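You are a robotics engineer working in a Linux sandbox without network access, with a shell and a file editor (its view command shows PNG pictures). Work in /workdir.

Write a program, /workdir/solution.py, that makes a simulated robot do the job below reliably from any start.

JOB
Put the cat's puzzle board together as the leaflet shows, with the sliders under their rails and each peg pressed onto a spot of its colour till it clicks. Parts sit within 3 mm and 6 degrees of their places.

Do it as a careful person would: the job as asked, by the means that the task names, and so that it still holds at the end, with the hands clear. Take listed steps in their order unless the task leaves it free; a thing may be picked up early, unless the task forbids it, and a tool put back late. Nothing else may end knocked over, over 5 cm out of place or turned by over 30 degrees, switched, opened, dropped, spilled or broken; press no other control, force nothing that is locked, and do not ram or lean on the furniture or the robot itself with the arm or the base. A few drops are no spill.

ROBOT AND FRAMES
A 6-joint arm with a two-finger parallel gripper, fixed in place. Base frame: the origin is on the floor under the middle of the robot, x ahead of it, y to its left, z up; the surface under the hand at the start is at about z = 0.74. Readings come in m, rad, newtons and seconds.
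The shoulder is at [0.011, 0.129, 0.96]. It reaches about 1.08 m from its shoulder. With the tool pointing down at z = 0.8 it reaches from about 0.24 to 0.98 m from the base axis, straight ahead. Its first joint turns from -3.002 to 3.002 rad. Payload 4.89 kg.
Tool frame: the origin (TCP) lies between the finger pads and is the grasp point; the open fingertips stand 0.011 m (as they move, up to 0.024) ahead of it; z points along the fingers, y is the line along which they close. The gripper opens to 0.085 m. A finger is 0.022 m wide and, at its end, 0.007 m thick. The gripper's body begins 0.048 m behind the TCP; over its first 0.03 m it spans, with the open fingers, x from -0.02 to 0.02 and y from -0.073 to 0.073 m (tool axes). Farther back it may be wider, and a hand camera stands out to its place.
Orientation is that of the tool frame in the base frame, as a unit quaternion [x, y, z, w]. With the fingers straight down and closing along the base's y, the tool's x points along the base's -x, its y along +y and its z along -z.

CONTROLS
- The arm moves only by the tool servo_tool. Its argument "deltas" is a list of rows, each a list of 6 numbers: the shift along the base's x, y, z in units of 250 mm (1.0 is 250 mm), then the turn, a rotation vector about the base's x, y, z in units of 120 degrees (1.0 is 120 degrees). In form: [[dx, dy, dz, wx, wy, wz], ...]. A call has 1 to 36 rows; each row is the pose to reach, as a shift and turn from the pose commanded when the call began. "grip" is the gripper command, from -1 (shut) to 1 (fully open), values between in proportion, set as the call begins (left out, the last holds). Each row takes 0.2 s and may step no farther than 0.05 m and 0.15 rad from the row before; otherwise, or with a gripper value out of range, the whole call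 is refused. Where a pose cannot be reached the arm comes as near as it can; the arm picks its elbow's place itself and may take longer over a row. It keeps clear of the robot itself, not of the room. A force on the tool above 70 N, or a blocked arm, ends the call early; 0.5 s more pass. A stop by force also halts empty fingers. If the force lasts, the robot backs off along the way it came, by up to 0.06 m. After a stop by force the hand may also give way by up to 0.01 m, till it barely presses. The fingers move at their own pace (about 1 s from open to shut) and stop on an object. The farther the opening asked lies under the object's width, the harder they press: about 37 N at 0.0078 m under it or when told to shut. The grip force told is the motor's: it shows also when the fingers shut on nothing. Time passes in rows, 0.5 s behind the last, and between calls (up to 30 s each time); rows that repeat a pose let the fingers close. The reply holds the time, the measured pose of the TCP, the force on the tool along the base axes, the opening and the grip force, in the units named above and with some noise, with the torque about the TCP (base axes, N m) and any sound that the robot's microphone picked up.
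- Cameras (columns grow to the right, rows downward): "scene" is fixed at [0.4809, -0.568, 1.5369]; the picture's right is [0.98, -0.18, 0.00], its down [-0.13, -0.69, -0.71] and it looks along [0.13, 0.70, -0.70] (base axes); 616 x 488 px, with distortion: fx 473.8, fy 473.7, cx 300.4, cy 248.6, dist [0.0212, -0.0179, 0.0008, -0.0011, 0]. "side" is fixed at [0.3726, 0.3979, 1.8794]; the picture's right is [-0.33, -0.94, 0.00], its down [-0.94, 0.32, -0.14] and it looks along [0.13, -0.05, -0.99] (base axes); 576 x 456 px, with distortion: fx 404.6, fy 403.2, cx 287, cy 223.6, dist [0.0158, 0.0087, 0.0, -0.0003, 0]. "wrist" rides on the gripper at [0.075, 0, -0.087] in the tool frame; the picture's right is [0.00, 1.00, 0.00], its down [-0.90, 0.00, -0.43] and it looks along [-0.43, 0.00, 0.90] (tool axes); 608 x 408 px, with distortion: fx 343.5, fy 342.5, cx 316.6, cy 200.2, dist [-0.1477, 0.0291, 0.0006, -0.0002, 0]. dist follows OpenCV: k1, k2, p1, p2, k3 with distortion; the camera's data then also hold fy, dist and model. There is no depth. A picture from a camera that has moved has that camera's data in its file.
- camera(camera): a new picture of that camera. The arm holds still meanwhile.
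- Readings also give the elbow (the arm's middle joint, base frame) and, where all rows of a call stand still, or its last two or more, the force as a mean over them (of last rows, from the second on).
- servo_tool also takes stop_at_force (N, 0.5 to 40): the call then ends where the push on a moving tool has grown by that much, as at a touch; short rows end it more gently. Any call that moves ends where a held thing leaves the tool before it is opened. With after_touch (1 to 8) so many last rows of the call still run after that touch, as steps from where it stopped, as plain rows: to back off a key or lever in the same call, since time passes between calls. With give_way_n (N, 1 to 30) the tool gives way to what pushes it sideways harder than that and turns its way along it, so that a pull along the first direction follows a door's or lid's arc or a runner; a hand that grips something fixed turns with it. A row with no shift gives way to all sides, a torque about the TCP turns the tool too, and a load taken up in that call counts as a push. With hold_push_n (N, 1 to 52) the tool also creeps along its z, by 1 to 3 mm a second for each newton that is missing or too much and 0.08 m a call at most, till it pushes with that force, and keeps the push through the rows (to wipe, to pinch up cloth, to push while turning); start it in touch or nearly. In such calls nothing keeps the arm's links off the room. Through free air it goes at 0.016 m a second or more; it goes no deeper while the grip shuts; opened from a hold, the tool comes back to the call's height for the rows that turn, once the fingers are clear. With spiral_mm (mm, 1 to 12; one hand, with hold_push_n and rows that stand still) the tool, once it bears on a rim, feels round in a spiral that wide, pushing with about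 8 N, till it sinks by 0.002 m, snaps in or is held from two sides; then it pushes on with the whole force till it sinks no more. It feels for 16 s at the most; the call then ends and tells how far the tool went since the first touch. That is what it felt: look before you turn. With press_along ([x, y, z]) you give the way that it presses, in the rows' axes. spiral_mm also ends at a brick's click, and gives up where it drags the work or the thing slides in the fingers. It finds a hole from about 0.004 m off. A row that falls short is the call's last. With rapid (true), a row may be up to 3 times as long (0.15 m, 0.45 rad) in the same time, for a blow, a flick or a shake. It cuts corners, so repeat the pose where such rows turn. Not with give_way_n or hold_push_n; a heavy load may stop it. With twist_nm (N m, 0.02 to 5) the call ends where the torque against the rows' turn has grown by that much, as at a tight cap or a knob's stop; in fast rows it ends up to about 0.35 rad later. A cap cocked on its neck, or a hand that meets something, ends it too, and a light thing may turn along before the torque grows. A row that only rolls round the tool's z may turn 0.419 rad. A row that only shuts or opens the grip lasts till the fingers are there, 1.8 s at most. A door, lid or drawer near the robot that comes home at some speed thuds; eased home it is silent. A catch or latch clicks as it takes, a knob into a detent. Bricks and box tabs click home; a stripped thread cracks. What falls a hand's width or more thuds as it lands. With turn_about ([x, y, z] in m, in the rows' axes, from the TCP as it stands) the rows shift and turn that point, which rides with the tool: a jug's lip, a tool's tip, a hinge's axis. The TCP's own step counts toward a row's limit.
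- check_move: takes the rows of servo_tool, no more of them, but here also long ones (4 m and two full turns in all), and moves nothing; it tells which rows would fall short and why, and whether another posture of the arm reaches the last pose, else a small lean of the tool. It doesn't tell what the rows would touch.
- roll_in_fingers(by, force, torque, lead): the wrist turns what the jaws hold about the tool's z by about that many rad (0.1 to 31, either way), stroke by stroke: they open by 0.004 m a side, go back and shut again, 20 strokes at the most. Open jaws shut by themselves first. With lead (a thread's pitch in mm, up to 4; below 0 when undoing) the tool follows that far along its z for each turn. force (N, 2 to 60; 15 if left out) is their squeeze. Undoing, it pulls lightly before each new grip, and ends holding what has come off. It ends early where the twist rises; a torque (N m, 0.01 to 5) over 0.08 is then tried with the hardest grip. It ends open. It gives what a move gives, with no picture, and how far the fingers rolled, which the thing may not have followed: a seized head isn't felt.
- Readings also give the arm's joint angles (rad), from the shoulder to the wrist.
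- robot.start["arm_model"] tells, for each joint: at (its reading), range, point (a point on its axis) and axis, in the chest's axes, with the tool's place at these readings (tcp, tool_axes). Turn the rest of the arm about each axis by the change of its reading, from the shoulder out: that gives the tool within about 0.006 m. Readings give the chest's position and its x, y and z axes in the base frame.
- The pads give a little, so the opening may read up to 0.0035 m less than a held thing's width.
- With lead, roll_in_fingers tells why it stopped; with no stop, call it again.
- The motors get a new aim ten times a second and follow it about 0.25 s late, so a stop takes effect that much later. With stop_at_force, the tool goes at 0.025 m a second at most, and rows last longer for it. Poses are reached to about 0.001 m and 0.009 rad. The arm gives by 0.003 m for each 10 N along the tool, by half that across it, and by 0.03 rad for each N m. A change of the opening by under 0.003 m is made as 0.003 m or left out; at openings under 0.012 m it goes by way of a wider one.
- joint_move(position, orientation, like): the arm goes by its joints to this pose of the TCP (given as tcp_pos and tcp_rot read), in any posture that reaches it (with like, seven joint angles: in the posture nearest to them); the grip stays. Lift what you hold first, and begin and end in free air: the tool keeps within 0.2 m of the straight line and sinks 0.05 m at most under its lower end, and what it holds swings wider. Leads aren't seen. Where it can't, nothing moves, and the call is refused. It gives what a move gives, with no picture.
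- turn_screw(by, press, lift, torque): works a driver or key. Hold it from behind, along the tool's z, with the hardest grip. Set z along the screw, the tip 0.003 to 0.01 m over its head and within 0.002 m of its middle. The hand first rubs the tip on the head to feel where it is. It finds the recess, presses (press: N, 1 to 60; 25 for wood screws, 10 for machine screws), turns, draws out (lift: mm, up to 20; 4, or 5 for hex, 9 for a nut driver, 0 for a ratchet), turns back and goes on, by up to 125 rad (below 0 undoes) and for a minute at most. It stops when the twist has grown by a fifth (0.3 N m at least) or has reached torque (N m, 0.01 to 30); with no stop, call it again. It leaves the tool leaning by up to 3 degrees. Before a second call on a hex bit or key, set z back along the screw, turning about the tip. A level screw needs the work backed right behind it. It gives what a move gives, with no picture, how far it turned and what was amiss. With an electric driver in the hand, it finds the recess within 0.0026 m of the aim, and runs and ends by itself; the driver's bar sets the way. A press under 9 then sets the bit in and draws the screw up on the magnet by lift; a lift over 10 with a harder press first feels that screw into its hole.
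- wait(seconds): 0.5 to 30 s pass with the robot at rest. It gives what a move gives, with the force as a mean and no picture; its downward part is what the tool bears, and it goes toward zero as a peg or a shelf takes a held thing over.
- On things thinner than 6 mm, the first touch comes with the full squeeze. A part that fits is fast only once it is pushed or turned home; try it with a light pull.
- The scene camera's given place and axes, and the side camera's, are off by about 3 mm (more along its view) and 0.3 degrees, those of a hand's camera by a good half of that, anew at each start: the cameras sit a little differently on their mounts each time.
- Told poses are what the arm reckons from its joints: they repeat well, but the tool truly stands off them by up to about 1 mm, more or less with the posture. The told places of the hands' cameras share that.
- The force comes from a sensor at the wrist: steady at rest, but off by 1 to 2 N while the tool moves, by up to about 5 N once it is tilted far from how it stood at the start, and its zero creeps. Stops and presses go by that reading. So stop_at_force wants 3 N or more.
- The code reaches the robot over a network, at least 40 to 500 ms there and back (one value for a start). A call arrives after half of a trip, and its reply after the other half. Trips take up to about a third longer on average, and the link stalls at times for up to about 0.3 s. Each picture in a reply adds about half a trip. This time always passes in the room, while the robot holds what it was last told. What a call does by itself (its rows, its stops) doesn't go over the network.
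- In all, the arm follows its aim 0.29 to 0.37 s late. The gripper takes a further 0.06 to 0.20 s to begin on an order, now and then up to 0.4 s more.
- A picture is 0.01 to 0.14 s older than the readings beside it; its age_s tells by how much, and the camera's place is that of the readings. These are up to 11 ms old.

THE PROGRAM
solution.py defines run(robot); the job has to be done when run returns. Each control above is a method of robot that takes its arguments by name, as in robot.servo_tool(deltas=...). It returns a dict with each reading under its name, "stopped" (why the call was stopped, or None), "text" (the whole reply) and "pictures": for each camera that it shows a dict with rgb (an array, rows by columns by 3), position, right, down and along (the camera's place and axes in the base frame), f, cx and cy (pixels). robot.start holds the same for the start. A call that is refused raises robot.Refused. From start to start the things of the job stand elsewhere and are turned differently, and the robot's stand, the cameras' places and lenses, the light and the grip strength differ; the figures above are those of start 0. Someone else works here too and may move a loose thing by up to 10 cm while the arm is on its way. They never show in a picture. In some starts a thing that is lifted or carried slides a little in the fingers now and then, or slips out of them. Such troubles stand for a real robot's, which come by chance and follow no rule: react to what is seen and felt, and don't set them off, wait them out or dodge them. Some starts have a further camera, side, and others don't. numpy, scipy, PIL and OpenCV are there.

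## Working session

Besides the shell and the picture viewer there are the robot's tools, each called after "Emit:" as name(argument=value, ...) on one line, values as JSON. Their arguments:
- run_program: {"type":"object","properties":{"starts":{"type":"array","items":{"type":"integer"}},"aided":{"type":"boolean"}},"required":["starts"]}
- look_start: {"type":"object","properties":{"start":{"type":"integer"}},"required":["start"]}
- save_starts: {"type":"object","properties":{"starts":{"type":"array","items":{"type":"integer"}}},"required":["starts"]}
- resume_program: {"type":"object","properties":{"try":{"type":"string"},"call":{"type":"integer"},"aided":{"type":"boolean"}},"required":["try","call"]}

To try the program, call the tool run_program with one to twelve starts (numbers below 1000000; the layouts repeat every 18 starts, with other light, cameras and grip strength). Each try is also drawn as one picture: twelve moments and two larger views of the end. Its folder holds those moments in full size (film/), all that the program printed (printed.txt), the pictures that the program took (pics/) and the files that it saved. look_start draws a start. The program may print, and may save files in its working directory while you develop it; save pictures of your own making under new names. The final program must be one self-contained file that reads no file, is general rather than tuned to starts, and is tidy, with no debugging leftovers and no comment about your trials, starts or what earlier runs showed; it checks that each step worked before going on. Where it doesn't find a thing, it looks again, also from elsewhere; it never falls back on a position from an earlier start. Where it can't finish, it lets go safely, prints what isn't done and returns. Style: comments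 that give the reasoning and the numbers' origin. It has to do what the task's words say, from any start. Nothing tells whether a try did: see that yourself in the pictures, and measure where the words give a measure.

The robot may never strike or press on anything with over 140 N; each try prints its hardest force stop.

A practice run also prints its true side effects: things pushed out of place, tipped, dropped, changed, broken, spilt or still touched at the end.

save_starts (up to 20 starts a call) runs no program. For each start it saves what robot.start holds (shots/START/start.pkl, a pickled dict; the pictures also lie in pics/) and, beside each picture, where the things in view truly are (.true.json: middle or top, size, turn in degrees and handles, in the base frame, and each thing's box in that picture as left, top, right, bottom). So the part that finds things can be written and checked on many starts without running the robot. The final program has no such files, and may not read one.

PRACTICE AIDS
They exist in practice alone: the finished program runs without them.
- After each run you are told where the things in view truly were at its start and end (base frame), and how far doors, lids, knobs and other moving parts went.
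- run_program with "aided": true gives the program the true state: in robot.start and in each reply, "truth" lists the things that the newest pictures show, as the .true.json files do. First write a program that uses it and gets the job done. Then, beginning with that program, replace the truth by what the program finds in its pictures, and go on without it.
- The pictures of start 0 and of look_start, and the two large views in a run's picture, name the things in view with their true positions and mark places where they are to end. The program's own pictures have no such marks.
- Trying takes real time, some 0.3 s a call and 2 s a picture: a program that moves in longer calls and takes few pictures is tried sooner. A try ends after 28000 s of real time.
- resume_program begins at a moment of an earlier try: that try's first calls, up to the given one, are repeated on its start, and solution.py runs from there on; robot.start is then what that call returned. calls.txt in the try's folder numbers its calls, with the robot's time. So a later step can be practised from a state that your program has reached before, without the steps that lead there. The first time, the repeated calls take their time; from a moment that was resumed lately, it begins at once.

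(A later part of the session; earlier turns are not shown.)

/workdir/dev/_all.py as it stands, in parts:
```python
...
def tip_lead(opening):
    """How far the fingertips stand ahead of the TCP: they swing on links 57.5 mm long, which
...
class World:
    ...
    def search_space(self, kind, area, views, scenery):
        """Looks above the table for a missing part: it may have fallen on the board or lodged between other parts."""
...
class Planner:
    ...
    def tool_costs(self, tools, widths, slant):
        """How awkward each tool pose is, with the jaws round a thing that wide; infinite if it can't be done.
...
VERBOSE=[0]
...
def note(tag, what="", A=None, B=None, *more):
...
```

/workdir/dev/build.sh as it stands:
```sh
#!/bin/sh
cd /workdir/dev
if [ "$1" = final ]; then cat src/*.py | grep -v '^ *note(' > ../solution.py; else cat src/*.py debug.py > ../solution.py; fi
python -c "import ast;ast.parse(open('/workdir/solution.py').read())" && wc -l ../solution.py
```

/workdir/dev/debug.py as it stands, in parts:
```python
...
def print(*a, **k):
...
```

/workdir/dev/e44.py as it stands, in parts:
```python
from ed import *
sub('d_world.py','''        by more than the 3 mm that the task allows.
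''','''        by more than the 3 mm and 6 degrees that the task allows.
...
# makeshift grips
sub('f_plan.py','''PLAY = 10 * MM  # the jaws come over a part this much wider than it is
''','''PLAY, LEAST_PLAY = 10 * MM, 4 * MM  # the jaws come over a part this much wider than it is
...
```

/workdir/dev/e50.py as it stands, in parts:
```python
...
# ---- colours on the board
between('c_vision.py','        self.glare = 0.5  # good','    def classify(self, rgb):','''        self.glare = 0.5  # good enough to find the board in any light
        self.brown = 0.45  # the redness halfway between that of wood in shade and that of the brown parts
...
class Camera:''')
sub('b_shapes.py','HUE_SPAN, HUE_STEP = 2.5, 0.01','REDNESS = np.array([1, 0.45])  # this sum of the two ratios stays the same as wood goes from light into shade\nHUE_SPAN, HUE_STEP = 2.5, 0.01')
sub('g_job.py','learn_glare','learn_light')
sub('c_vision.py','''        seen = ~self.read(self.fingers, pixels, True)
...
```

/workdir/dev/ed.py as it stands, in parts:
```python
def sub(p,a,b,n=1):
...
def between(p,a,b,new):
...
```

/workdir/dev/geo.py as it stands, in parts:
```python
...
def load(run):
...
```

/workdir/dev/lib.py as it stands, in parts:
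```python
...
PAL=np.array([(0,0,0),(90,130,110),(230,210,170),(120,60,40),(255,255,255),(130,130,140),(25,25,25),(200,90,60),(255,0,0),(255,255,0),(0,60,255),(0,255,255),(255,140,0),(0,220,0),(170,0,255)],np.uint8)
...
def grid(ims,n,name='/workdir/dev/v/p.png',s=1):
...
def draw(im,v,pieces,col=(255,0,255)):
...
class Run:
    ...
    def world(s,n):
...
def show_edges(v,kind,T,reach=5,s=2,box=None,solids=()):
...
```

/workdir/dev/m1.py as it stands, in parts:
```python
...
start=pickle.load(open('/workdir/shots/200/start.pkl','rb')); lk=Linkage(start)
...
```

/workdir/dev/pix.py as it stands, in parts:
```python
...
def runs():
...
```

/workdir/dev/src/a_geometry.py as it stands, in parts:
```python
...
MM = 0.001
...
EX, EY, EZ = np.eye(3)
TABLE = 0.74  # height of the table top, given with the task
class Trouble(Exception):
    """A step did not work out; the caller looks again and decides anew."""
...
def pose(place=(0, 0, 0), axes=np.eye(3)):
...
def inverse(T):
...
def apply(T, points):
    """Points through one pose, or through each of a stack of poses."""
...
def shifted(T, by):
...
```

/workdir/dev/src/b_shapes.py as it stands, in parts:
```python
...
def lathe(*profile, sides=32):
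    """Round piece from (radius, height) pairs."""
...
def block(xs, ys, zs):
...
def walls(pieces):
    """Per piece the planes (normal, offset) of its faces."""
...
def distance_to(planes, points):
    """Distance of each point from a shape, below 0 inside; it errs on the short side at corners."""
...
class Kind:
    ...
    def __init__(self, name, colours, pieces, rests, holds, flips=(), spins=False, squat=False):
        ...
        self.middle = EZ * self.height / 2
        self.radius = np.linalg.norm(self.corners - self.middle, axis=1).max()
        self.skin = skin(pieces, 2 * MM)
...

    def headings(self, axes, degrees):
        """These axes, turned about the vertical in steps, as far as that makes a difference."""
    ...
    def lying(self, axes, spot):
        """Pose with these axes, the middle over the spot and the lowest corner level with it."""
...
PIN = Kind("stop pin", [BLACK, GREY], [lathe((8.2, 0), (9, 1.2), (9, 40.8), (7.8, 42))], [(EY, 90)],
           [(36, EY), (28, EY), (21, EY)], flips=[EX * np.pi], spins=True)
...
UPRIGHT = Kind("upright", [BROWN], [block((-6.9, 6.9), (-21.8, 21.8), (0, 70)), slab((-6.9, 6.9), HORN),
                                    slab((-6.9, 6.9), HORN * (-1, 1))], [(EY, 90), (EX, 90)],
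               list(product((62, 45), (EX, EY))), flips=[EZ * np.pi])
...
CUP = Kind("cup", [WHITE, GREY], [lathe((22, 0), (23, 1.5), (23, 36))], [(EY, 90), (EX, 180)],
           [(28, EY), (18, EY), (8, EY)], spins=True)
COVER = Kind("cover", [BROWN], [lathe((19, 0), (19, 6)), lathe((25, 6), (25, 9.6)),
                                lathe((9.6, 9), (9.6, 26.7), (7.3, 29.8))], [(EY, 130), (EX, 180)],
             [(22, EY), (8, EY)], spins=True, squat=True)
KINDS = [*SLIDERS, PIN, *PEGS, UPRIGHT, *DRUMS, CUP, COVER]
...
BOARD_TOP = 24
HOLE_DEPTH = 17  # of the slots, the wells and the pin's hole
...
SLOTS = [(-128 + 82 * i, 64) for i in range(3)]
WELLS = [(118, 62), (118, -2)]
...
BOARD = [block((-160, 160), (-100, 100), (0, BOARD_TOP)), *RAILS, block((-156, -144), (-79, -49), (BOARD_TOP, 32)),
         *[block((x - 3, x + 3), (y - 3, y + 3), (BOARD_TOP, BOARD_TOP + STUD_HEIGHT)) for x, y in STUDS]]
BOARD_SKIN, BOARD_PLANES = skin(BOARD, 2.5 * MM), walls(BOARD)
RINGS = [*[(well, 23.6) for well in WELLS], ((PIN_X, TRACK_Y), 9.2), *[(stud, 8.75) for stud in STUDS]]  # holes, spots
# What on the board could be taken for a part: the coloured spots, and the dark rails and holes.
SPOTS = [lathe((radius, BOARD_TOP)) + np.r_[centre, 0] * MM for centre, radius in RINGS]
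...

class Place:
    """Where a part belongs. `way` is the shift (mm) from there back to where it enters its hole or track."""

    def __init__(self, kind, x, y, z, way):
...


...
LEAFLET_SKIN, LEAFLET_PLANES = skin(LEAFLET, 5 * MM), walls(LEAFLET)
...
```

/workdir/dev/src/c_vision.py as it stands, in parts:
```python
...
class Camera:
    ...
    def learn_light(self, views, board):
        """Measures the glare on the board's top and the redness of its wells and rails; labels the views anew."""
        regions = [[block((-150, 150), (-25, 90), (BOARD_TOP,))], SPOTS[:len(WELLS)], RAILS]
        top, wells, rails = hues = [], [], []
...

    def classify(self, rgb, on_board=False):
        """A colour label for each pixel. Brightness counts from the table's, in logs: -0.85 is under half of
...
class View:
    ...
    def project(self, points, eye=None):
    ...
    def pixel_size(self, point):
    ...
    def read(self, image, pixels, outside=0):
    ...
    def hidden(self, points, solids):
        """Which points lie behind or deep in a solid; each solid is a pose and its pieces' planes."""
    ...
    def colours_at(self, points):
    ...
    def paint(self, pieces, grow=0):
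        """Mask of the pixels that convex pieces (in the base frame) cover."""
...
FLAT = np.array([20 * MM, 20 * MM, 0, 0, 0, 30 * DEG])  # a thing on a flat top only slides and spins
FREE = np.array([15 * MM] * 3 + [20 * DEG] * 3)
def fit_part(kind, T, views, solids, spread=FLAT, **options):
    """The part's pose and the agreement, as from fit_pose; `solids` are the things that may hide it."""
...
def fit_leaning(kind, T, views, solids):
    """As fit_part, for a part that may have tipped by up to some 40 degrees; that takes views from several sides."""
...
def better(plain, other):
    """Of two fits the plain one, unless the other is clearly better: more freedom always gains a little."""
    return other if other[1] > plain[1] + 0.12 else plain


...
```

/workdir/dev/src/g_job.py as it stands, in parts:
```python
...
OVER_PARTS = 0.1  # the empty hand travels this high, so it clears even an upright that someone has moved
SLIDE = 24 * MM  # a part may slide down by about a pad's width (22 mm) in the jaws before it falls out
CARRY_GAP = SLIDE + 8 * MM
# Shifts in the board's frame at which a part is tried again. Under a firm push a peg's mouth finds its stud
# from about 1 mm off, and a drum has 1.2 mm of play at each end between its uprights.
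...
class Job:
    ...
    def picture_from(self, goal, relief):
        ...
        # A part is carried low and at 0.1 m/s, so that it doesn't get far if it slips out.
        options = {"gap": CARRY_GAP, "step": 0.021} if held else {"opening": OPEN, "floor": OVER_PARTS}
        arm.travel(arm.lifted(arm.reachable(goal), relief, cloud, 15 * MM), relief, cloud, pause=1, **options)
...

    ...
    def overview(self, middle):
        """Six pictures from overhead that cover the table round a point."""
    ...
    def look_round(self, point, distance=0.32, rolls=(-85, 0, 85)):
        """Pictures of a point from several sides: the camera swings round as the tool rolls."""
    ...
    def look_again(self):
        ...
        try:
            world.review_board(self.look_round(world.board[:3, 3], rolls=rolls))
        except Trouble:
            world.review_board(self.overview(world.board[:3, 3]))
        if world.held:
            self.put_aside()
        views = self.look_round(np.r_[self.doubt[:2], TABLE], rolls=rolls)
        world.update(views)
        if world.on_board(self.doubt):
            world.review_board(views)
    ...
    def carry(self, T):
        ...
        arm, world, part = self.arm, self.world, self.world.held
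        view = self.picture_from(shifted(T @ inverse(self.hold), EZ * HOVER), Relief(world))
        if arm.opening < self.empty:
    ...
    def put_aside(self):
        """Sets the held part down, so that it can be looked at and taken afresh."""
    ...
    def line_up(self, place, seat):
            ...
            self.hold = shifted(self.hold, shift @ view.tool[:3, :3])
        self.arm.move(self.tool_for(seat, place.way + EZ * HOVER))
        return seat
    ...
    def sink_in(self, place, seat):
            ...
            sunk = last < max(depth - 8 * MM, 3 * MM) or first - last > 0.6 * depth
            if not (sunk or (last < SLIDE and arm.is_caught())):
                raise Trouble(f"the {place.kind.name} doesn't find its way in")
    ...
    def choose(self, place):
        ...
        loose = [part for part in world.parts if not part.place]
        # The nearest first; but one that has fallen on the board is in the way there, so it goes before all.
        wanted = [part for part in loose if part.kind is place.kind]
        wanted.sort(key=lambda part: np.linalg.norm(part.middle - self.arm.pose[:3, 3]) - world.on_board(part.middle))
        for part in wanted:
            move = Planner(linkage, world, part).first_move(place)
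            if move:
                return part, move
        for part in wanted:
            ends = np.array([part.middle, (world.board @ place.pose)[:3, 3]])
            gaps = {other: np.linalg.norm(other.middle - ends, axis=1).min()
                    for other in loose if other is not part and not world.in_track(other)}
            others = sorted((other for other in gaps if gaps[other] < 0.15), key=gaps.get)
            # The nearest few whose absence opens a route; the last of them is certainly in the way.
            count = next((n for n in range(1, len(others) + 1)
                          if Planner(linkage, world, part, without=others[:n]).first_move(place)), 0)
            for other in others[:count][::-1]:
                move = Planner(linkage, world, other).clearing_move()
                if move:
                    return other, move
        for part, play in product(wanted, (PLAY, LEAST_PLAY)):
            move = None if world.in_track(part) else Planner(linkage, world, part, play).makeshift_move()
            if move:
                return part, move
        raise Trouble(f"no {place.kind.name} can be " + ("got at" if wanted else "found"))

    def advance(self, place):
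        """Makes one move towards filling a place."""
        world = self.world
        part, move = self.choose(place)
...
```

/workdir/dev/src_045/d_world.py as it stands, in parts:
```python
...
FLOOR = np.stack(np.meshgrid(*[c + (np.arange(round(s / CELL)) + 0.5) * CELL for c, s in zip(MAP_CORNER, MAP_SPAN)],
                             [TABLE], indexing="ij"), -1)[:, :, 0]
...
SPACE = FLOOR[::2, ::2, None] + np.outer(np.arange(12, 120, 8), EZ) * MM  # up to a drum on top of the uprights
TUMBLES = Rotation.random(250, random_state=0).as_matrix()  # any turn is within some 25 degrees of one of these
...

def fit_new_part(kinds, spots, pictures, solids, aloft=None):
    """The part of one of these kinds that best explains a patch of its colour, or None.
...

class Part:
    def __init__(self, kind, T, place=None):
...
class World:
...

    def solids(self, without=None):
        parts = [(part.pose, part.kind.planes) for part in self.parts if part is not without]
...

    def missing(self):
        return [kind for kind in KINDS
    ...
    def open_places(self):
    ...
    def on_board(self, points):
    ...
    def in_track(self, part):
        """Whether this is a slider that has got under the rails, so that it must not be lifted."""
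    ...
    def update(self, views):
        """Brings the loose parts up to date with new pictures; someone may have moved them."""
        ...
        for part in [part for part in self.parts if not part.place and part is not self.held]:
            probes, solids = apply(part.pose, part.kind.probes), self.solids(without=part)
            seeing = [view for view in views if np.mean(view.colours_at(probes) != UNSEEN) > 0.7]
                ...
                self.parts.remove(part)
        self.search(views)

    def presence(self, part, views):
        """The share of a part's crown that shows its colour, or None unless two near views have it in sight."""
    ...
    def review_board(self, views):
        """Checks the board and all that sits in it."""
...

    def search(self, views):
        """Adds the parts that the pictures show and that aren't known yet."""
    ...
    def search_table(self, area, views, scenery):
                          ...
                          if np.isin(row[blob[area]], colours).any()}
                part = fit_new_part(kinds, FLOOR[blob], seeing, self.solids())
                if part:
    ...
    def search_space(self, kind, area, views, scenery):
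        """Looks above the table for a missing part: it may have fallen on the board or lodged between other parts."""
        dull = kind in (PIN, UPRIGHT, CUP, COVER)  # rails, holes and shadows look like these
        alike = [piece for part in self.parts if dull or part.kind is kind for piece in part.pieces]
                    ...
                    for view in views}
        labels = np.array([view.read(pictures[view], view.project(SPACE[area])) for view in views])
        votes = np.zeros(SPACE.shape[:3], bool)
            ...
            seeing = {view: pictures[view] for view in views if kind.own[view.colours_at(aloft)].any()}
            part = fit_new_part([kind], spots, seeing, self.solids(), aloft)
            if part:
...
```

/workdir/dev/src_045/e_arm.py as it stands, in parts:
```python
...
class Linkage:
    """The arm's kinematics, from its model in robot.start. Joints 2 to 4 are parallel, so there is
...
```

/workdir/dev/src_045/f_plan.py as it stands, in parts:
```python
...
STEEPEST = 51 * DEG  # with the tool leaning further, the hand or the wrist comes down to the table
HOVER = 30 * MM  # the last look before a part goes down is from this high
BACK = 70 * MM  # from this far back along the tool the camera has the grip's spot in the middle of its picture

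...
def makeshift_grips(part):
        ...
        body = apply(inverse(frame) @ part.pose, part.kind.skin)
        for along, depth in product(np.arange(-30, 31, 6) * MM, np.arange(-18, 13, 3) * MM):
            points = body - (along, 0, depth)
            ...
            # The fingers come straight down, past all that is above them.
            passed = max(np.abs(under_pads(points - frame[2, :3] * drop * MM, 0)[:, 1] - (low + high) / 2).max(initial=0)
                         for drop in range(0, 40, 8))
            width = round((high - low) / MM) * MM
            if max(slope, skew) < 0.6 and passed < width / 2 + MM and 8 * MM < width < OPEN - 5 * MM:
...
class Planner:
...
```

```bash
cd /workdir/dev; cat > e51.py <<'E'
from ed import *
between('b_shapes.py','# What on the board could be taken','\n\nclass Place','''DISCS = [lathe((radius, BOARD_TOP)) + np.r_[centre, 0] * MM for centre, radius in RINGS]
MOUTHS = DISCS[:3] + [block((x - 7, x + 7), (y - 22, y + 22), (BOARD_TOP,)) for x, y in SLOTS]
HOLE_PLANES = walls([np.vstack([mouth + EZ * z * MM for z in (-HOLE_DEPTH, HOLE_DEPTH)]) for mouth in MOUTHS])
# What on the board has the colour of a part.
MARKS = {BROWN: BOARD[1:4], BLACK: BOARD[1:] + MOUTHS, ORANGE: DISCS[3::2], TEAL: DISCS[4::2]}
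''')
sub('c_vision.py','SPOTS[:len(WELLS)]','MOUTHS[:len(WELLS)]')
s=open('src/d_world.py').read()
i=s.index('def fit_new_part'); j=s.index('class Part:')
open('src/d_world.py','w').write(s[:i]+s[j:])
sub('d_world.py','''    def search(self, views):''','''    def new_part(self, kinds, spots, pictures, aloft=None):
        """The part of one of these kinds that best explains a patch of its colour, or None.

        spots: where it may lie flat; aloft: where else its middle may be, at any tilt.
        pictures: for each view its labels, less whatever is explained already.
        """
        own, views = kinds[0].own, list(pictures)
        solids = self.solids(see_into_holes=aloft is not None)
        worth = own - 2.0 * np.isin(np.arange(len(own)), (BENCH, WOOD))  # other colours may be things in front

        def areas(kind, T):
            pieces = [apply(T, piece) for piece in kind.pieces]
            return sum(np.bincount(labels[view.paint(pieces)], minlength=len(own)) * view.pixel_size(T[:3, 3]) ** 2
                       for view, labels in pictures.items())

        def best_guesses(stances, spots, count):
            guesses, spots = [], spots[::1 + len(spots) // 200]
            for kind, poses in stances:
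                points = apply(np.array(poses), kind.probes)[:, None] + spots[:, None]
                score = sum(worth[view.read(pictures[view], view.project(points))].sum(-1) for view in views)
                best = np.argsort(-score.max(1))[:count]
                guesses += [(kind, shifted(poses[k], spots[score[k].argmax()])) for k in best]
            return sorted(guesses, key=lambda guess: -areas(*guess) @ worth)[:6]

        def best_fit(guesses, spread):
            fits = [(kind, *fit_part(kind, T, views, solids, spread)) for kind, T in guesses]
            fits = [(kind, T, agreement * self.could_rest(Part(kind, T))) for kind, T, agreement in fits]
            return max(fits, key=lambda fit: fit[2] * max(areas(*fit[:2]) @ worth, 0))

        guesses = best_guesses([(kind, [kind.lying(a, np.zeros(3)) for a in kind.headings(axes, 30)])
                                for kind in kinds for axes in kind.rests], spots, 6)
        fit = best_fit(guesses, FLAT)
        if len(views) > 1 and fit[2] < 0.75:
            # It may lean on something; views from several sides tell.
            if aloft is not None:
                tumbled = [(kind, [pose(-a @ kind.middle, a) for a in TUMBLES]) for kind in kinds]
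                guesses += best_guesses(tumbled, aloft, 30)
            leaning = best_fit([(kind, fit_part(kind, T, views, solids, FREE)[0]) for kind, T in guesses], FREE)
            fit = better(fit, leaning)
        kind, T, agreement = fit
        area, probes = areas(kind, T), apply(T, kind.probes)
        whole = any(np.mean(view.read(view.fingers, view.project(probes), True)) < 0.1 for view in views)
        note("new", kind.name, T, agreement, area[own].sum() / max(area[1:].sum(), 1e-9), whole)
        return Part(kind, T) if whole and agreement > 0.6 and area[own].sum() > 0.6 * area[1:].sum() else None

    def search(self, views):''')
sub('c_vision.py','other[1] > plain[1] + 0.12','other[-1] > plain[-1] + 0.12')
sub('d_world.py','fit_new_part(kinds, FLOOR[blob], seeing, self.solids())','self.new_part(kinds, FLOOR[blob], seeing)')
between('d_world.py','    def solids(self','    def missing(self','''    def solids(self, without=None, see_into_holes=False):
        """What may hide a part. The board's slab has no holes in the model, so it can be left out."""
        parts = [(part.pose, part.kind.planes) for part in self.parts if part is not without]
        return [(self.board, BOARD_PLANES[see_into_holes:])] + parts

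    def could_rest(self, part):
        """Whether a part at this pose touches something and is sunk in neither the table nor the board.
        Fits from afar are good to about 5 mm."""
        points = apply(part.pose, part.kind.skin)
        leaflet = [] if self.leaflet is None else [(self.leaflet, LEAFLET_PLANES)]
        board, *gaps = (distance_to(planes, apply(inverse(T), points)) for T, planes in self.solids(part) + leaflet)
        board = np.maximum(board, -distance_to(HOLE_PLANES, apply(inverse(self.board), points)))
        ground = np.minimum(board, points[:, 2] - TABLE)
        return ground.min() > -5 * MM and np.min([ground, *gaps]) < 5 * MM

    def telling(self, kind, views, without=None):
        """The views, made fit for a loose part on the board: read against its wood, and blank where
        something known has the part's colour, since the outline doesn't show there."""
        alike = [piece for part in self.parts if part is not without and kind.own[part.kind.colours].any()
                 for piece in part.pieces]
        alike += [apply(self.board, piece) for colour in kind.colours for piece in MARKS.get(colour, [])]
        views = [copy(view) for view in views]
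        for view in views:
            view.labels = view.camera.classify(view.rgb, on_board=view.paint([apply(self.board, BOARD[0])]))
            view.labels[view.paint(alike, grow=2)] = UNSEEN
        return views

''')
between('d_world.py','        dull = kind in (PIN','        labels = np.array([view.read(pictures[view], view.project(SPACE','''        views, pictures = self.telling(kind, views), {}
        for view in views:
            known = view.paint(self.pieces(), grow=2)
            if kind not in (PIN, UPRIGHT, CUP, COVER):  # the shaded side of any part may look like one of these
                known &= ~kind.own[view.labels]
            pictures[view] = np.where(known | view.paint(scenery, grow=2) | view.fingers, UNSEEN, view.labels)
''')
sub('d_world.py','fit_new_part([kind], spots, seeing, self.solids(), aloft)','self.new_part([kind], spots, seeing, aloft)')
between('d_world.py','            probes, solids = apply(part.pose, part.kind.probes), self.solids(without=part)','        self.search(views)\n\n    def presence','''            probes, fallen = apply(part.pose, part.kind.probes), self.on_board(part.middle) and not self.in_track(part)
            seeing = [view for view in views if np.mean(view.colours_at(probes) != UNSEEN) > 0.7]
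            seeing = self.telling(part.kind, seeing, without=part) if fallen else seeing
            near = [view for view in seeing if view.pixel_size(part.middle) < 0.9 * MM or len(seeing) > 1]
            solids = self.solids(without=part, see_into_holes=bool(fallen))
            if near:
                T, agreement = fit = fit_part(part.kind, part.pose, near, solids)
                if fallen and len(near) > 1 and agreement < 0.8:
                    T, agreement = better(fit, fit_leaning(part.kind, T, near, solids))
                    note("leaning", part.kind.name, T, fit[1], agreement)
                part.pose = T if agreement > 0.5 else part.pose
                probes = apply(part.pose, part.kind.probes)
            ground = (BENCH, WOOD) if self.on_board(part.middle) else BENCH  # a peg's sheen may look like wood
            bare = [np.isin(view.colours_at(probes), ground) & ~view.hidden(probes, solids) for view in seeing]
            if seeing and (np.mean(bare) > 0.3 or not self.could_rest(part)):
                note("gone", part.kind.name, part.pose, np.mean(bare), self.could_rest(part))
                self.parts.remove(part)
''')
E
python e51.py
cat > bench.py <<'E'
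from lib import *
B=pickle.load(open(os.environ.get('B','bench.pkl'),'rb'))
ids=list(map(int,sys.argv[1].split(','))) if len(sys.argv)>1 else [i for i,b in enumerate(B) if b['on'] is not False]
VERBOSE[0]=len(sys.argv)>2
ims=[];runs={}
def getrun(name):
    if name not in runs:
        runs.clear(); R=runs[name]=Run(name)
        e=R.log[sorted(R.log)[9]]; R.cam.glare=e['glare']; R.cam.mount=e['mount']
        if hasattr(R.cam,'learn_light'): R.cam.learn_light([R.view(n) for n in sorted(R.log)[:6]],e['board'])
    return runs[name]
for i in ids:
    b=B[i]; R=getrun(b['run']); K=KINDS[b['kind']]; w=R.world(b['ns'][3]); old=list(w.parts)
    vs=[R.view(n) for n in b['ns'][3:]]; t0=time.time()
    if K not in w.missing(): print(i,K.name,'not missing'); continue
    try: w.update(vs)
    except Trouble as e: print(e)
    new=[p for p in w.parts if p not in old]; t=b['truth']
    s=' '.join(f"[{p.kind.name} {np.round(apply(inverse(w.board),p.middle)*1000)} tilt {np.degrees(np.arccos(np.clip(p.pose[2,2],-1,1))):.0f}"+(f" err {np.linalg.norm(p.middle-t['centre'])*1000:.1f}/{t['tilt']}]" if t else ']') for p in new)
    print(i,b['run'][4:],K.name,s or 'NONE', 'lost %d'%sum(p not in w.parts for p in old) if any(p not in w.parts for p in old) else '',f'{time.time()-t0:.0f}s',flush=True)
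    c=new[0].middle if new else np.array(t['centre']) if t else None
    if c is not None and len(ids)<=8:
        for v in vs:
            im=v.raw.copy()
            for p in new: draw(im,v,p.pieces)
            q=np.clip(v.project(c).astype(int),80,(608-80,408-80)); ims.append(im[q[1]-80:q[1]+80,q[0]-80:q[0]+80])
if ims: grid(ims,6,s=1.5)
E
python bench.py
```

```text
0 start100 orange peg [orange peg [  97. -161.   10.] tilt 94]  1s
4 start100 cup [cup [ 35. -27.  52.] tilt 24 err 0.1/22]  3s
5 start100 cup [cup [ 34. -25.  52.] tilt 16 err 1.2/16]  3s
6 start100 cup [cup [ -6. -24.  52.] tilt 7 err 0.5/7]  3s
11 start102 orange peg [orange peg [337.  24.  10.] tilt 94]  0s
12 start102 orange peg [orange peg [-272.  -61.   10.] tilt 94]  1s
13 start102 orange peg [orange peg [337.  39.  10.] tilt 94]  0s
14 start102 purple drum [purple drum [-179.  208.   19.] tilt 0]  1s
15 cup not missing
16 start103 cover [cover [-272.  -71.   15.] tilt 0]  1s
17 start103 cover [cover [-174. -200.   15.] tilt 0]  0s
19 start104 yellow slider [yellow slider [124. -76.  37.] tilt 0 err 0.8/0]  1s
22 start104 orange peg [orange peg [ 312. -100.   10.] tilt 94]  0s
23 start105 red slider [red slider [ 89. -65.  37.] tilt 0 err 1.3/0]  1s
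24 stop pin not missing
30 start106 cup [cup [106.  15.  42.] tilt 0 err 0.9/0]  4s
31 cup not missing
33 start107 orange peg [orange peg [367. -28.  10.] tilt 94]  0s
34 start107 orange peg [orange peg [374. -31.  10.] tilt 94]  1s
35 start107 orange peg [orange peg [110.  -1.  27.] tilt 69]  2s
37 start108 cup [cup [110. 161.  23.] tilt 90]  0s
40 start109 purple drum [purple drum [-100.  -30.   55.] tilt 4 err 1.8/60]  3s
41 start110 red slider [red slider [129. -59.  37.] tilt 0 err 0.6/0]  1s
42 start110 teal peg [teal peg [ 99. -66.  34.] tilt 100]  1s
43 start110 orange peg [orange peg [27.  5. 34.] tilt 94 err 0.8/94]  1s
44 purple drum not missing
45 start110 purple drum [purple drum [-75. -66.  55.] tilt 10 err 0.9/172]  3s
48 start111 red slider [red slider [24.  2. 38.] tilt 120 err 0.8/118]  3s
49 purple drum not missing
53 start112 cup [cup [ 98. -76.  42.] tilt 0 err 0.4/0]  1s
54 start113 teal peg [teal peg [125.  -2.  17.] tilt 100 err 1.2/100]  2s
55 start114 teal peg [teal peg [113. -47.  41.] tilt 0]  1s
57 start114 upright [upright [80. 73. 31.] tilt 90 err 1.3/90]  3s
58 start115 blue slider [blue slider [107. -78.  37.] tilt 0 err 0.8/0]  1s
59 start115 teal peg [teal peg [-69. -11.  34.] tilt 100]  1s
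60 start115 orange peg [orange peg [-47.  11.  34.] tilt 94]  1s
61 start115 orange peg [orange peg [ -57. -155.   29.] tilt 0]  1s
62 start115 orange peg [orange peg [155. -67.  53.] tilt 0]  1s
63 start115 orange peg [orange peg [155. -67.  53.] tilt 0]  1s
64 start115 upright NONE  3s
65 upright not missing
66 start115 upright [upright [-305.  -23.    7.] tilt 90 err 233.6/47]  1s
67 start116 yellow slider [stop pin [-135. -303.    9.] tilt 90 err 330.0/0] [yellow slider [ 90. -64.  37.] tilt 0 err 0.8/0]  5s
68 start116 orange peg [orange peg [-74.  54.  34.] tilt 94]  2s
69 start116 orange peg [orange peg [-60. -12.  34.] tilt 94]  1s
70 start116 orange peg [orange peg [211. -97.  10.] tilt 94]  0s
71 start116 orange peg [orange peg [-15. -52.  45.] tilt 97]  3s
72 start116 orange peg [orange peg [ 114. -171.   10.] tilt 94]  1s
73 start117 yellow slider [yellow slider [148. -66.  37.] tilt 0 err 1.0/0]  1s
74 start117 teal peg [teal peg [63. -6. 41.] tilt 0]  1s
75 start117 orange peg [orange peg [  3. -36.  64.] tilt 0]  2s
76 start117 purple drum [purple drum [-148.  170.   20.] tilt 12]  1s
77 purple drum not missing
78 purple drum not missing
79 start300 stop pin [stop pin [ 21. -22.  45.] tilt 0 err 1.0/0]  1s
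81 start302 orange peg [orange peg [101. -87.  34.] tilt 94 err 1.4/94]  1s
82 start302 upright [upright [-222.  -74.    7.] tilt 90]  2s
```

```bash
cd /workdir/dev; python bench.py 64,67,76 v | cut -c1-150; grep -n "new stop pin" ../runs/045_start116/trace.txt | head
```

```text
  # new cup at [1152.177  227.374  763.   ] tilt 90 0.17 0.67 0.0
  # new stop pin at [ 710.48  -202.256  749.   ] tilt 90 0.33 0.7 0.0
  # new stop pin at [976.764 421.184 740.   ] tilt 0 0.15 0.64 0.0
  # new upright at [888.005  80.898 766.712] tilt 33 0.56 0.88 1.0
  # mouth 0
  # mouth 0
64 start115 upright NONE  3s
  # new cup at [568.916 163.176 740.   ] tilt 0 0.54 0.78 1.0
  # new stop pin at [536.482 188.519 749.   ] tilt 90 0.62 0.69 1.0
  # new yellow slider at [777.429 -48.548 764.   ] tilt 0 0.88 0.98 1.0
  # new cup at [529.206 -25.931 763.   ] tilt 90 0.13 0.99 1.0
  # new cup at [520.873 105.566 777.963] tilt 121 0.47 0.97 0.0
  # new cup at [581.244 132.333 763.605] tilt 65 0.42 0.79 1.0
  # mouth 0
67 start116 yellow slider [stop pin [-135. -303.    9.] tilt 90 err 330.0/0] [yellow slider [ 90. -64.  37.] tilt 0 err 0.8/0]  5s
  # new purple drum at [1004.777  237.712  741.241] tilt 12 0.81 0.96 1.0
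  # new stop pin at [847.931 520.182 749.   ] tilt 90 0.42 0.81 0.0
  # new stop pin at [ 789.321 -116.805  749.   ] tilt 90 0.4 0.87 0.0
  # mouth 0
  # mouth -2
76 start117 purple drum [purple drum [-148.  170.   20.] tilt 12]  1s
36:  # new stop pin at [613.7 -80.3 740. ] tilt 0 0.94 0.77 1.0
158:  # new stop pin at [536.5 188.5 749. ] tilt 90 0.62 0.69 1.0
449:  # new stop pin at [ 936.5 -556.2  749. ] tilt 90 0.0 0.07 1.0
587:  # new stop pin at [1100.5 -363.8  749. ] tilt 90 0.0 0.09 1.0
783:  # new stop pin at [ 879.5 -531.8  749. ] tilt 90 0.0 0.05 1.0
1042:  # new stop pin at [1102. -427.  749.] tilt 90 0.0 0.09 1.0
```

View /workdir/dev/v/p.png

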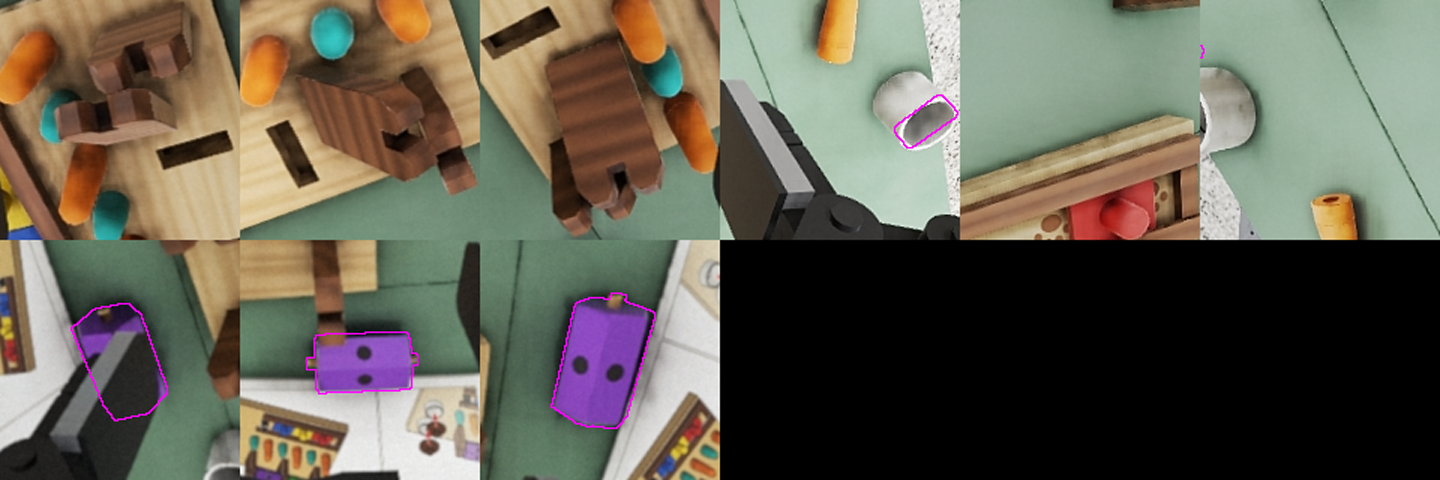

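```bash
cd /workdir/dev; cat > d7.py <<'E'
from lib import *
import _all
B=pickle.load(open('bench.pkl','rb')); b=B[int(sys.argv[1])]; R=Run(b['run']); K=KINDS[b['kind']]
e=R.log[sorted(R.log)[9]]; R.cam.glare=e['glare']; R.cam.mount=e['mount']; R.cam.learn_light([R.view(n) for n in sorted(R.log)[:6]],e['board']); print(R.cam.brown)
w=R.world(b['ns'][3]); vs=[R.view(n) for n in b['ns']]
got=[]
_all.note=lambda tag,what='',A=None,*m: (got.append((A,m)),print(tag,what,A[:3,3],m)) if tag=='new' and what==K.name else None
area=(w.table&~w.tall)[::2,::2]
w.search_space(K,area,vs,[])
T=got[0][0]; w=R.world(b['ns'][3]); tv=w.telling(K,vs); ims=[];i2=[]
for v in tv:
    q=np.clip(v.project(apply(T,K.middle)).astype(int),70,(608-70,408-70)); box=(q[0]-70,q[1]-70,q[0]+70,q[1]+70)
    ims.append(show_edges(v,K,T,3,2,box,w.solids(see_into_holes=True))); i2.append(cv2.resize(PAL[v.labels][box[1]:box[3],box[0]:box[2]],None,fx=2,fy=2,interpolation=cv2.INTER_NEAREST))
grid(ims+i2,6,s=0.92)
E
python d7.py 64
```

```text
0.43906295895576475
new upright [0.888 0.081 0.767] (np.float64(0.5981524249422633), np.float64(0.9045535837750279), True)
new upright [ 1.091 -0.026  0.74 ] (np.float64(0.04142011834319527), np.float64(0.16776394520500917), True)
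new upright [1.105 0.117 0.816] (np.float64(0.21951219512195122), np.float64(0.2563080566548206), True)
```

View /workdir/dev/v/p.png

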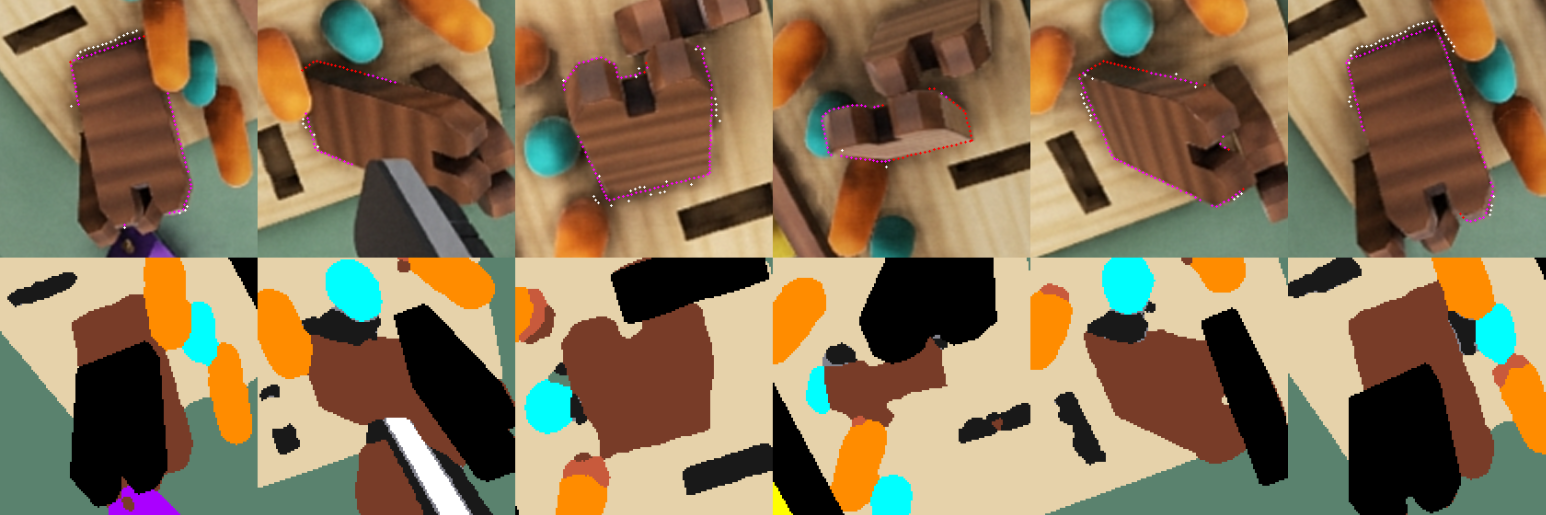

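```bash
cd /workdir/dev; cat > e52.py <<'E'
from ed import *
sub('d_world.py','''        return Part(kind, T) if whole and agreement > 0.6 and area[own].sum() > 0.6 * area[1:].sum() else None
''','''        fits = agreement > (0.6 if aloft is None else 0.5)  # among other parts, more of it lies in shade
        return Part(kind, T) if whole and fits and area[own].sum() > 0.6 * area[1:].sum() else None
''')
sub('g_job.py','''            world.review_board(self.look_round(world.board[:3, 3], rolls=rolls))
        except Trouble:
            world.review_board(self.overview(world.board[:3, 3]))
        if world.held:
            self.put_aside()
        views = self.look_round(np.r_[self.doubt[:2], TABLE], rolls=rolls)
        world.update(views)
''','''            views = self.look_round(world.board[:3, 3], rolls=rolls)
            world.review_board(views)
        except Trouble:
            views = self.overview(world.board[:3, 3])
            world.review_board(views)
        if world.held:
            self.put_aside()
            views = []
        views += self.look_round(np.r_[self.doubt[:2], TABLE], rolls=rolls)
        world.update(views)
''')
# ---- slides
sub('b_shapes.py','''        self.radius = np''','''        # It may slide down in the jaws by about a pad's width (22 mm) before it falls out. An upright
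        # goes on hanging by its horns, 40 mm above its lower hold.
        self.slide = max(24 * MM, self.height - 45 * MM)
        self.hover = self.slide + 6 * MM  # the last look before it goes down is from this high
        self.radius = np''')
sub('f_plan.py','HOVER = 30 * MM  # the last look before a part goes down is from this high\n','')
sub('f_plan.py','way + EZ * HOVER','way + EZ * self.kind.hover')
sub('g_job.py','''SLIDE = 24 * MM  # a part may slide down by about a pad's width (22 mm) in the jaws before it falls out
CARRY_GAP = SLIDE + 8 * MM
''','')
sub('g_job.py','''{"gap": CARRY_GAP, "step": 0.021} if held''','''{"gap": held.kind.hover + 2 * MM, "step": 0.021} if held''')
sub('g_job.py','EZ * HOVER), Relief','EZ * part.kind.hover), Relief')
sub('g_job.py','place.way + EZ * HOVER','place.way + EZ * part.kind.hover')
sub('g_job.py','last < SLIDE and','last < place.kind.slide and')
E
python e52.py; grep -n "HOVER\|SLIDE\b\|CARRY_GAP" src/*.py; cat m1.py; cat > m2.py <<'E'
from lib import *
B=pickle.load(open(os.environ.get('B','bench.pkl'),'rb'))
st=pickle.load(open(glob.glob('/workdir/shots/0/start.pkl')[0],'rb'))
for i in map(int,sys.argv[1].split(',')):
    b=B[i]; R=Run(b['run']); K=KINDS[b['kind']]
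    e=R.log[sorted(R.log)[9]]; R.cam.glare=e['glare']; R.cam.mount=e['mount']; R.cam.learn_light([R.view(n) for n in sorted(R.log)[:6]],e['board'])
    w=R.world(b['ns'][3]); old=list(w.parts)
    if K not in w.missing(): continue
    w.update([R.view(n) for n in b['ns']])
    new=[p for p in w.parts if p not in old and p.kind is K]
    if not new: print(i,'NONE'); continue
    p=new[0]; L=Linkage(st); place=w.open_places()[0]; t0=time.time()
    if not w.on_board(p.middle): continue
    d=lambda m:None if m is None else (round(m.cost,1),round(m.width*1000),m.last)
    m=Planner(L,w,p).first_move(place)
    print(i,K.name,np.round(apply(inverse(w.board),p.middle)*1000),'regular',d(m),'' if m else [d(Planner(L,w,p,pl).makeshift_move()) for pl in (PLAY,LEAST_PLAY)],f'{time.time()-t0:.0f}s',flush=True)
E
python m2.py 54,57,64,69,79,59,60,68,71,75,43,45,40,48
```

```text
from lib import *
import _all,time
start=pickle.load(open('/workdir/shots/200/start.pkl','rb')); lk=Linkage(start)
for name,n in (('041_start107',434),('041_start109',546)):
    R=Run(name); n=min(k for k in R.log if k>=n); w=R.world(n)
    for p in w.parts:
        if not p.place and w.on_board(p.middle):
            t=time.time(); g=makeshift_grips(p); print(name,p.kind.name,len(g[0]),time.time()-t)
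            for play in PLAY,LEAST_PLAY:
                P=Planner(lk,w,p,play); c=g[2]+P.tool_costs(p.pose@g[0],g[1],0.06); print(' play',play,np.isfinite(c).sum(),np.sort(c)[:5],time.time()-t)
                m=P.makeshift_move()
                if m:
                    T=m.start@m.grip; print('  ',m.cost,m.width,'tips',apply(T,EZ*tip_lead(m.width)),'middle',p.middle,'z',T[:3,2],'closing in part',m.grip[:3,1],'flat',p.kind.is_flat(m.end),time.time()-t)
54 teal peg [125.  -2.  17.] regular None [None, None] 3s
57 upright [80. 73. 31.] regular (np.float64(3.5), 44, False)  2s
64 upright [-96.  40.  62.] regular (np.float64(2.5), 44, False)  1s
69 orange peg [-60. -13.  34.] regular None [(np.float64(0.3), 20, False), (np.float64(0.4), 21, False)] 4s
79 stop pin [ 21. -22.  45.] regular (np.float64(0.3), 18, True)  2s
59 teal peg [-69. -11.  34.] regular (np.float64(7.9), 22, False)  2s
60 orange peg [-47.  11.  34.] regular (np.float64(6.7), 59, False)  2s
68 orange peg [-73.  54.  34.] regular (np.float64(5.1), 22, False)  1s
71 orange peg [-15. -52.  45.] regular (np.float64(7.2), 59, False)  1s
75 orange peg [  3. -36.  64.] regular (np.float64(0.1), 21, True)  0s
43 orange peg [27.  5. 34.] regular (np.float64(9.1), 57, False)  1s
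45 purple drum [-75. -66.  56.] regular (np.float64(3.0), 79, False)  1s
40 purple drum [-100.  -30.   55.] regular None [(np.float64(0.1), 67, False), (np.float64(0.1), 67, False)] 5s
48 red slider [24.  1. 38.] regular (np.float64(4.3), 50, False)  5s
```

```bash
cd /workdir/dev; cat > m3.py <<'E'
from lib import *
import _all,inspect
B=pickle.load(open('bench.pkl','rb')); st=pickle.load(open('/workdir/shots/0/start.pkl','rb'))
b=B[54]; R=Run(b['run']); K=KINDS[b['kind']]
e=R.log[sorted(R.log)[9]]; R.cam.glare=e['glare']; R.cam.mount=e['mount']; R.cam.learn_light([R.view(n) for n in sorted(R.log)[:6]],e['board'])
w=R.world(b['ns'][3]); vs=[R.view(n) for n in b['ns']]; w.update(vs); p=w.parts[-1]; L=Linkage(st)
print(p.middle,(p.pieces[0][:,2].max()-TABLE)*1000)
src=inspect.getsource(makeshift_grips)
for step,lim,core in ((3,0.6,20),(1,0.6,20),(1,0.8,20),(1,1.0,10),(1.5,1.0,10)):
    ns=dict(vars(_all)); exec(src.replace('13, 3)',f'13, {step})').replace('< 0.6',f'< {lim}').replace('< 20 or',f'< {core} or'),ns); t0=time.time()
    g=ns['makeshift_grips'](p); P=Planner(L,w,p); c=g[2]+P.tool_costs(p.pose@g[0],g[1],0.06); k=c.argmin(); T=p.pose@g[0][k]
    print(step,lim,core,len(c),np.isfinite(c).sum(),np.sort(c)[:3],g[2][k],g[1][k],'tips',(apply(T,EZ*tip_lead(g[1][k]))[2]-TABLE)*1000,T[:3,2],g[0][k][:3,1],round(time.time()-t0))
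ims=[]
for v in vs:
    im=v.raw.copy(); draw(im,v,p.pieces); q=np.clip(v.project(p.middle).astype(int),50,(608-50,408-50)); ims.append(im[q[1]-50:q[1]+50,q[0]-50:q[0]+50])
grid(ims,6,s=2.4)
E
python m3.py
```

```text
[0.814 0.046 0.757] 31.20926726262696
3 0.6 20 2984 0 [inf inf inf] 0.8782559525294764 0.018000000000000002 tips 14.271668559936778 [ 0. -0. -1.] [-0.104  0.965  0.239] 2
1 0.6 20 8460 10 [1.421 1.421 1.449] 1.372362803320109 0.018000000000000002 tips 25.27166855993679 [ 0. -0. -1.] [-0.058  0.998 -0.015] 3
1 0.8 20 10132 36 [1.421 1.421 1.449] 1.372362803320109 0.018000000000000002 tips 25.27166855993679 [ 0. -0. -1.] [-0.058  0.998 -0.015] 3
1 1.0 10 11542 104 [1.421 1.421 1.449] 1.372362803320109 0.018000000000000002 tips 25.27166855993679 [ 0. -0. -1.] [-0.058  0.998 -0.015] 3
1.5 1.0 10 7790 64 [2.261 2.269 2.271] 2.202377222521922 0.018000000000000002 tips 26.27166855993679 [ 0. -0. -1.] [-0.104  0.965  0.239] 2
```

View /workdir/dev/v/p.png

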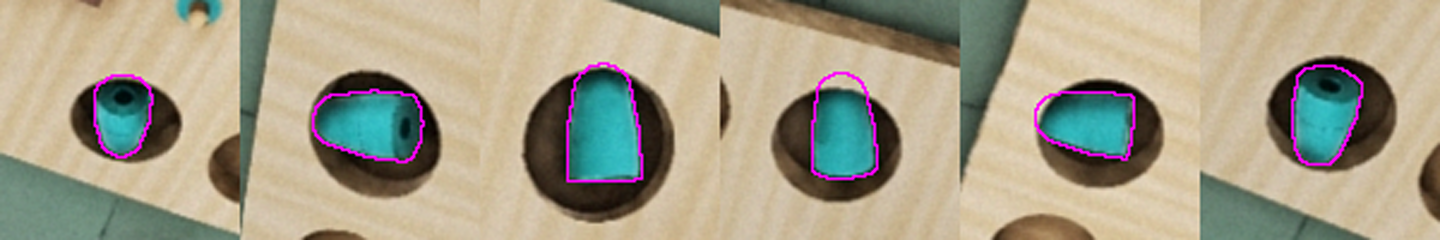

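```bash
cd /workdir/dev; cat > e53.py <<'E'
from ed import *
sub('b_shapes.py','''# What on the board has the colour''','''BOARD_SKIN[distance_to(HOLE_PLANES[:len(WELLS)], BOARD_SKIN) < -MM, 2] -= HOLE_DEPTH * MM  # a finger may dip in a well
# What on the board has the colour''')
sub('f_plan.py','np.arange(-18, 13, 3) * MM','np.arange(-18, 13) * MM')
sub('f_plan.py','''            passed = max(np.abs(under_pads(points - frame[2, :3] * drop * MM, 0)[:, 1] - (low + high) / 2).max(initial=0)
                         for drop in range(0, 40, 8))
''','''            above = np.vstack([under_pads(points - frame[2, :3] * drop * MM, 0) for drop in range(0, 40, 8)])
            passed = np.abs(above[:, 1] - (low + high) / 2).max()
''')
between('g_job.py','''        # The nearest first; but''','''        raise Trouble(f"no {place''','''        wanted = [part for part in loose if part.kind is place.kind]
        wanted.sort(key=lambda part: np.linalg.norm(part.middle - self.arm.pose[:3, 3]))
        fallen = [part for part in wanted if world.on_board(part.middle)]  # in the way there, so they go first
        for group in fallen, [part for part in wanted if part not in fallen]:
            for part in group:
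                move = Planner(linkage, world, part).first_move(place)
                if move:
                    return part, move
            for part in group:
                ends = np.array([part.middle, (world.board @ place.pose)[:3, 3]])
                gaps = {other: np.linalg.norm(other.middle - ends, axis=1).min()
                        for other in loose if other is not part and not world.in_track(other)}
                others = sorted((other for other in gaps if gaps[other] < 0.15), key=gaps.get)
                # The nearest few whose absence opens a route; the last of them is certainly in the way.
                count = next((n for n in range(1, len(others) + 1)
                              if Planner(linkage, world, part, without=others[:n]).first_move(place)), 0)
                for other in others[:count][::-1]:
                    move = Planner(linkage, world, other).clearing_move()
                    if move:
                        return other, move
            for part, play in product(group, (PLAY, LEAST_PLAY)):
                move = None if world.in_track(part) else Planner(linkage, world, part, play).makeshift_move()
                if move:
                    return part, move
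        for part in wanted:  # perhaps it was seen wrongly; it is sought afresh
            world.parts.remove(part)
''')
E
python e53.py; sed -i 's/for step,lim,core in .*/for step,lim,core in ((1,0.6,20),):/' m3.py; python m3.py; python m2.py 54,35,69,40
```

```text
[0.814 0.046 0.757] 31.20926726262696
1 0.6 20 8460 10 [1.421 1.421 1.449] 1.372362803320109 0.018000000000000002 tips 25.27166855993679 [ 0. -0. -1.] [-0.058  0.998 -0.015] 4
54 teal peg [125.  -2.  17.] regular None [(np.float64(0.6), 18, False), (np.float64(0.6), 18, False)] 7s
35 orange peg [110.  -1.  27.] regular None [(np.float64(0.1), 20, False), (np.float64(0.1), 20, False)] 8s
69 orange peg [-60. -13.  34.] regular None [(np.float64(0.3), 20, False), (np.float64(0.4), 21, False)] 6s
40 purple drum [-100.  -30.   55.] regular None [(np.float64(0.1), 67, False), (np.float64(0.1), 67, False)] 14s
```

```bash
cd /workdir/dev; ./build.sh; python - <<'E'
import pickle
for r,n in (('045_start113',177),('045_start114',541),('045_start115',682),('045_start116',388),('045_start300',100)):
    L=pickle.load(open(f'/workdir/runs/{r}/log.pkl','rb')); e=min((e for e in L if e['n']>=n),key=lambda e:e['n']); print(r,e['n'],e['held'])
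E
python mk_resume.py 045_start113 179 045_start114 543 045_start115 684 045_start116 390 045_start300 102; sed -n '179p' ../runs/045_start113/calls.txt | cut -c1-100; sed -n '390p' ../runs/045_start116/calls.txt | cut -c1-100
```

```text
2161 ../solution.py
045_start113 179 None
045_start114 543 None
045_start115 684 None
045_start116 390 None
045_start300 102 None
179 322.8 s camera
390 810.9 s camera
```

Emit:
resume_program(try="runs/045_start113", call=179, aided=true)

```text
start 113: the program ran to its end; ended at 492 s after 101 calls; force stops 0; side effects: none; picture: runs/046_start113/film.png
truly, at the start (base frame, m): puzzle board middle [0.824, 0.171, 0.758], turned -94.0 degrees; red slider middle [0.911, -0.336, 0.753], turned -116.0 degrees; yellow slider middle [0.677, -0.057, 0.753], turned -18.0 degrees; blue slider middle [0.811, -0.241, 0.753], turned -102.0 degrees; stop pin middle [0.634, 0.209, 0.761], turned 89.0 degrees; notched upright middle [0.913, 0.569, 0.782], turned 122.0 degrees; notched upright middle [0.78, 0.441, 0.782], turned -124.0 degrees; notched upright middle [0.735, 0.524, 0.782], turned -155.0 degrees; green treat drum middle [0.702, 0.604, 0.759], turned 32.0 degrees; purple treat drum middle [0.988, 0.471, 0.759], turned -120.0 degrees; treat cup middle [0.643, 0.363, 0.758], turned -87.0 degrees; cup cover middle [0.66, 0.139, 0.755], turned 151.0 degrees; treat cup middle [0.713, 0.45, 0.758], turned -20.0 degrees; cup cover middle [1.002, -0.128, 0.755], turned -76.0 degrees; tall orange peg middle [0.994, 0.117, 0.75], turned -49.0 degrees; short teal peg middle [0.826, -0.343, 0.75], turned 88.0 degrees
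truly, at the end (base frame, m): puzzle board middle [0.824, 0.171, 0.758], turned -94.0 degrees; red slider middle [0.768, 0.278, 0.777], turned -94.0 degrees; yellow slider middle [0.764, 0.228, 0.777], turned -93.0 degrees; blue slider middle [0.76, 0.177, 0.777], turned -94.0 degrees; stop pin middle [0.757, 0.127, 0.768], turned 85.0 degrees; notched upright middle [0.913, 0.569, 0.782], turned 122.0 degrees; notched upright middle [0.78, 0.441, 0.782], turned -124.0 degrees; notched upright middle [0.735, 0.524, 0.782], turned -155.0 degrees; green treat drum middle [0.702, 0.604, 0.759], turned 32.0 degrees; purple treat drum middle [0.988, 0.471, 0.759], turned -120.0 degrees; treat cup middle [0.643, 0.363, 0.758], turned -87.0 degrees; cup cover middle [0.66, 0.139, 0.755], turned 151.0 degrees; treat cup middle [0.713, 0.45, 0.758], turned -20.0 degrees; cup cover middle [1.002, -0.128, 0.755], turned -76.0 degrees; tall orange peg middle [0.994, 0.117, 0.75], turned -49.0 degrees; short teal peg middle [0.813, 0.047, 0.757], turned 34.0 degrees
The puzzle is put together.
```

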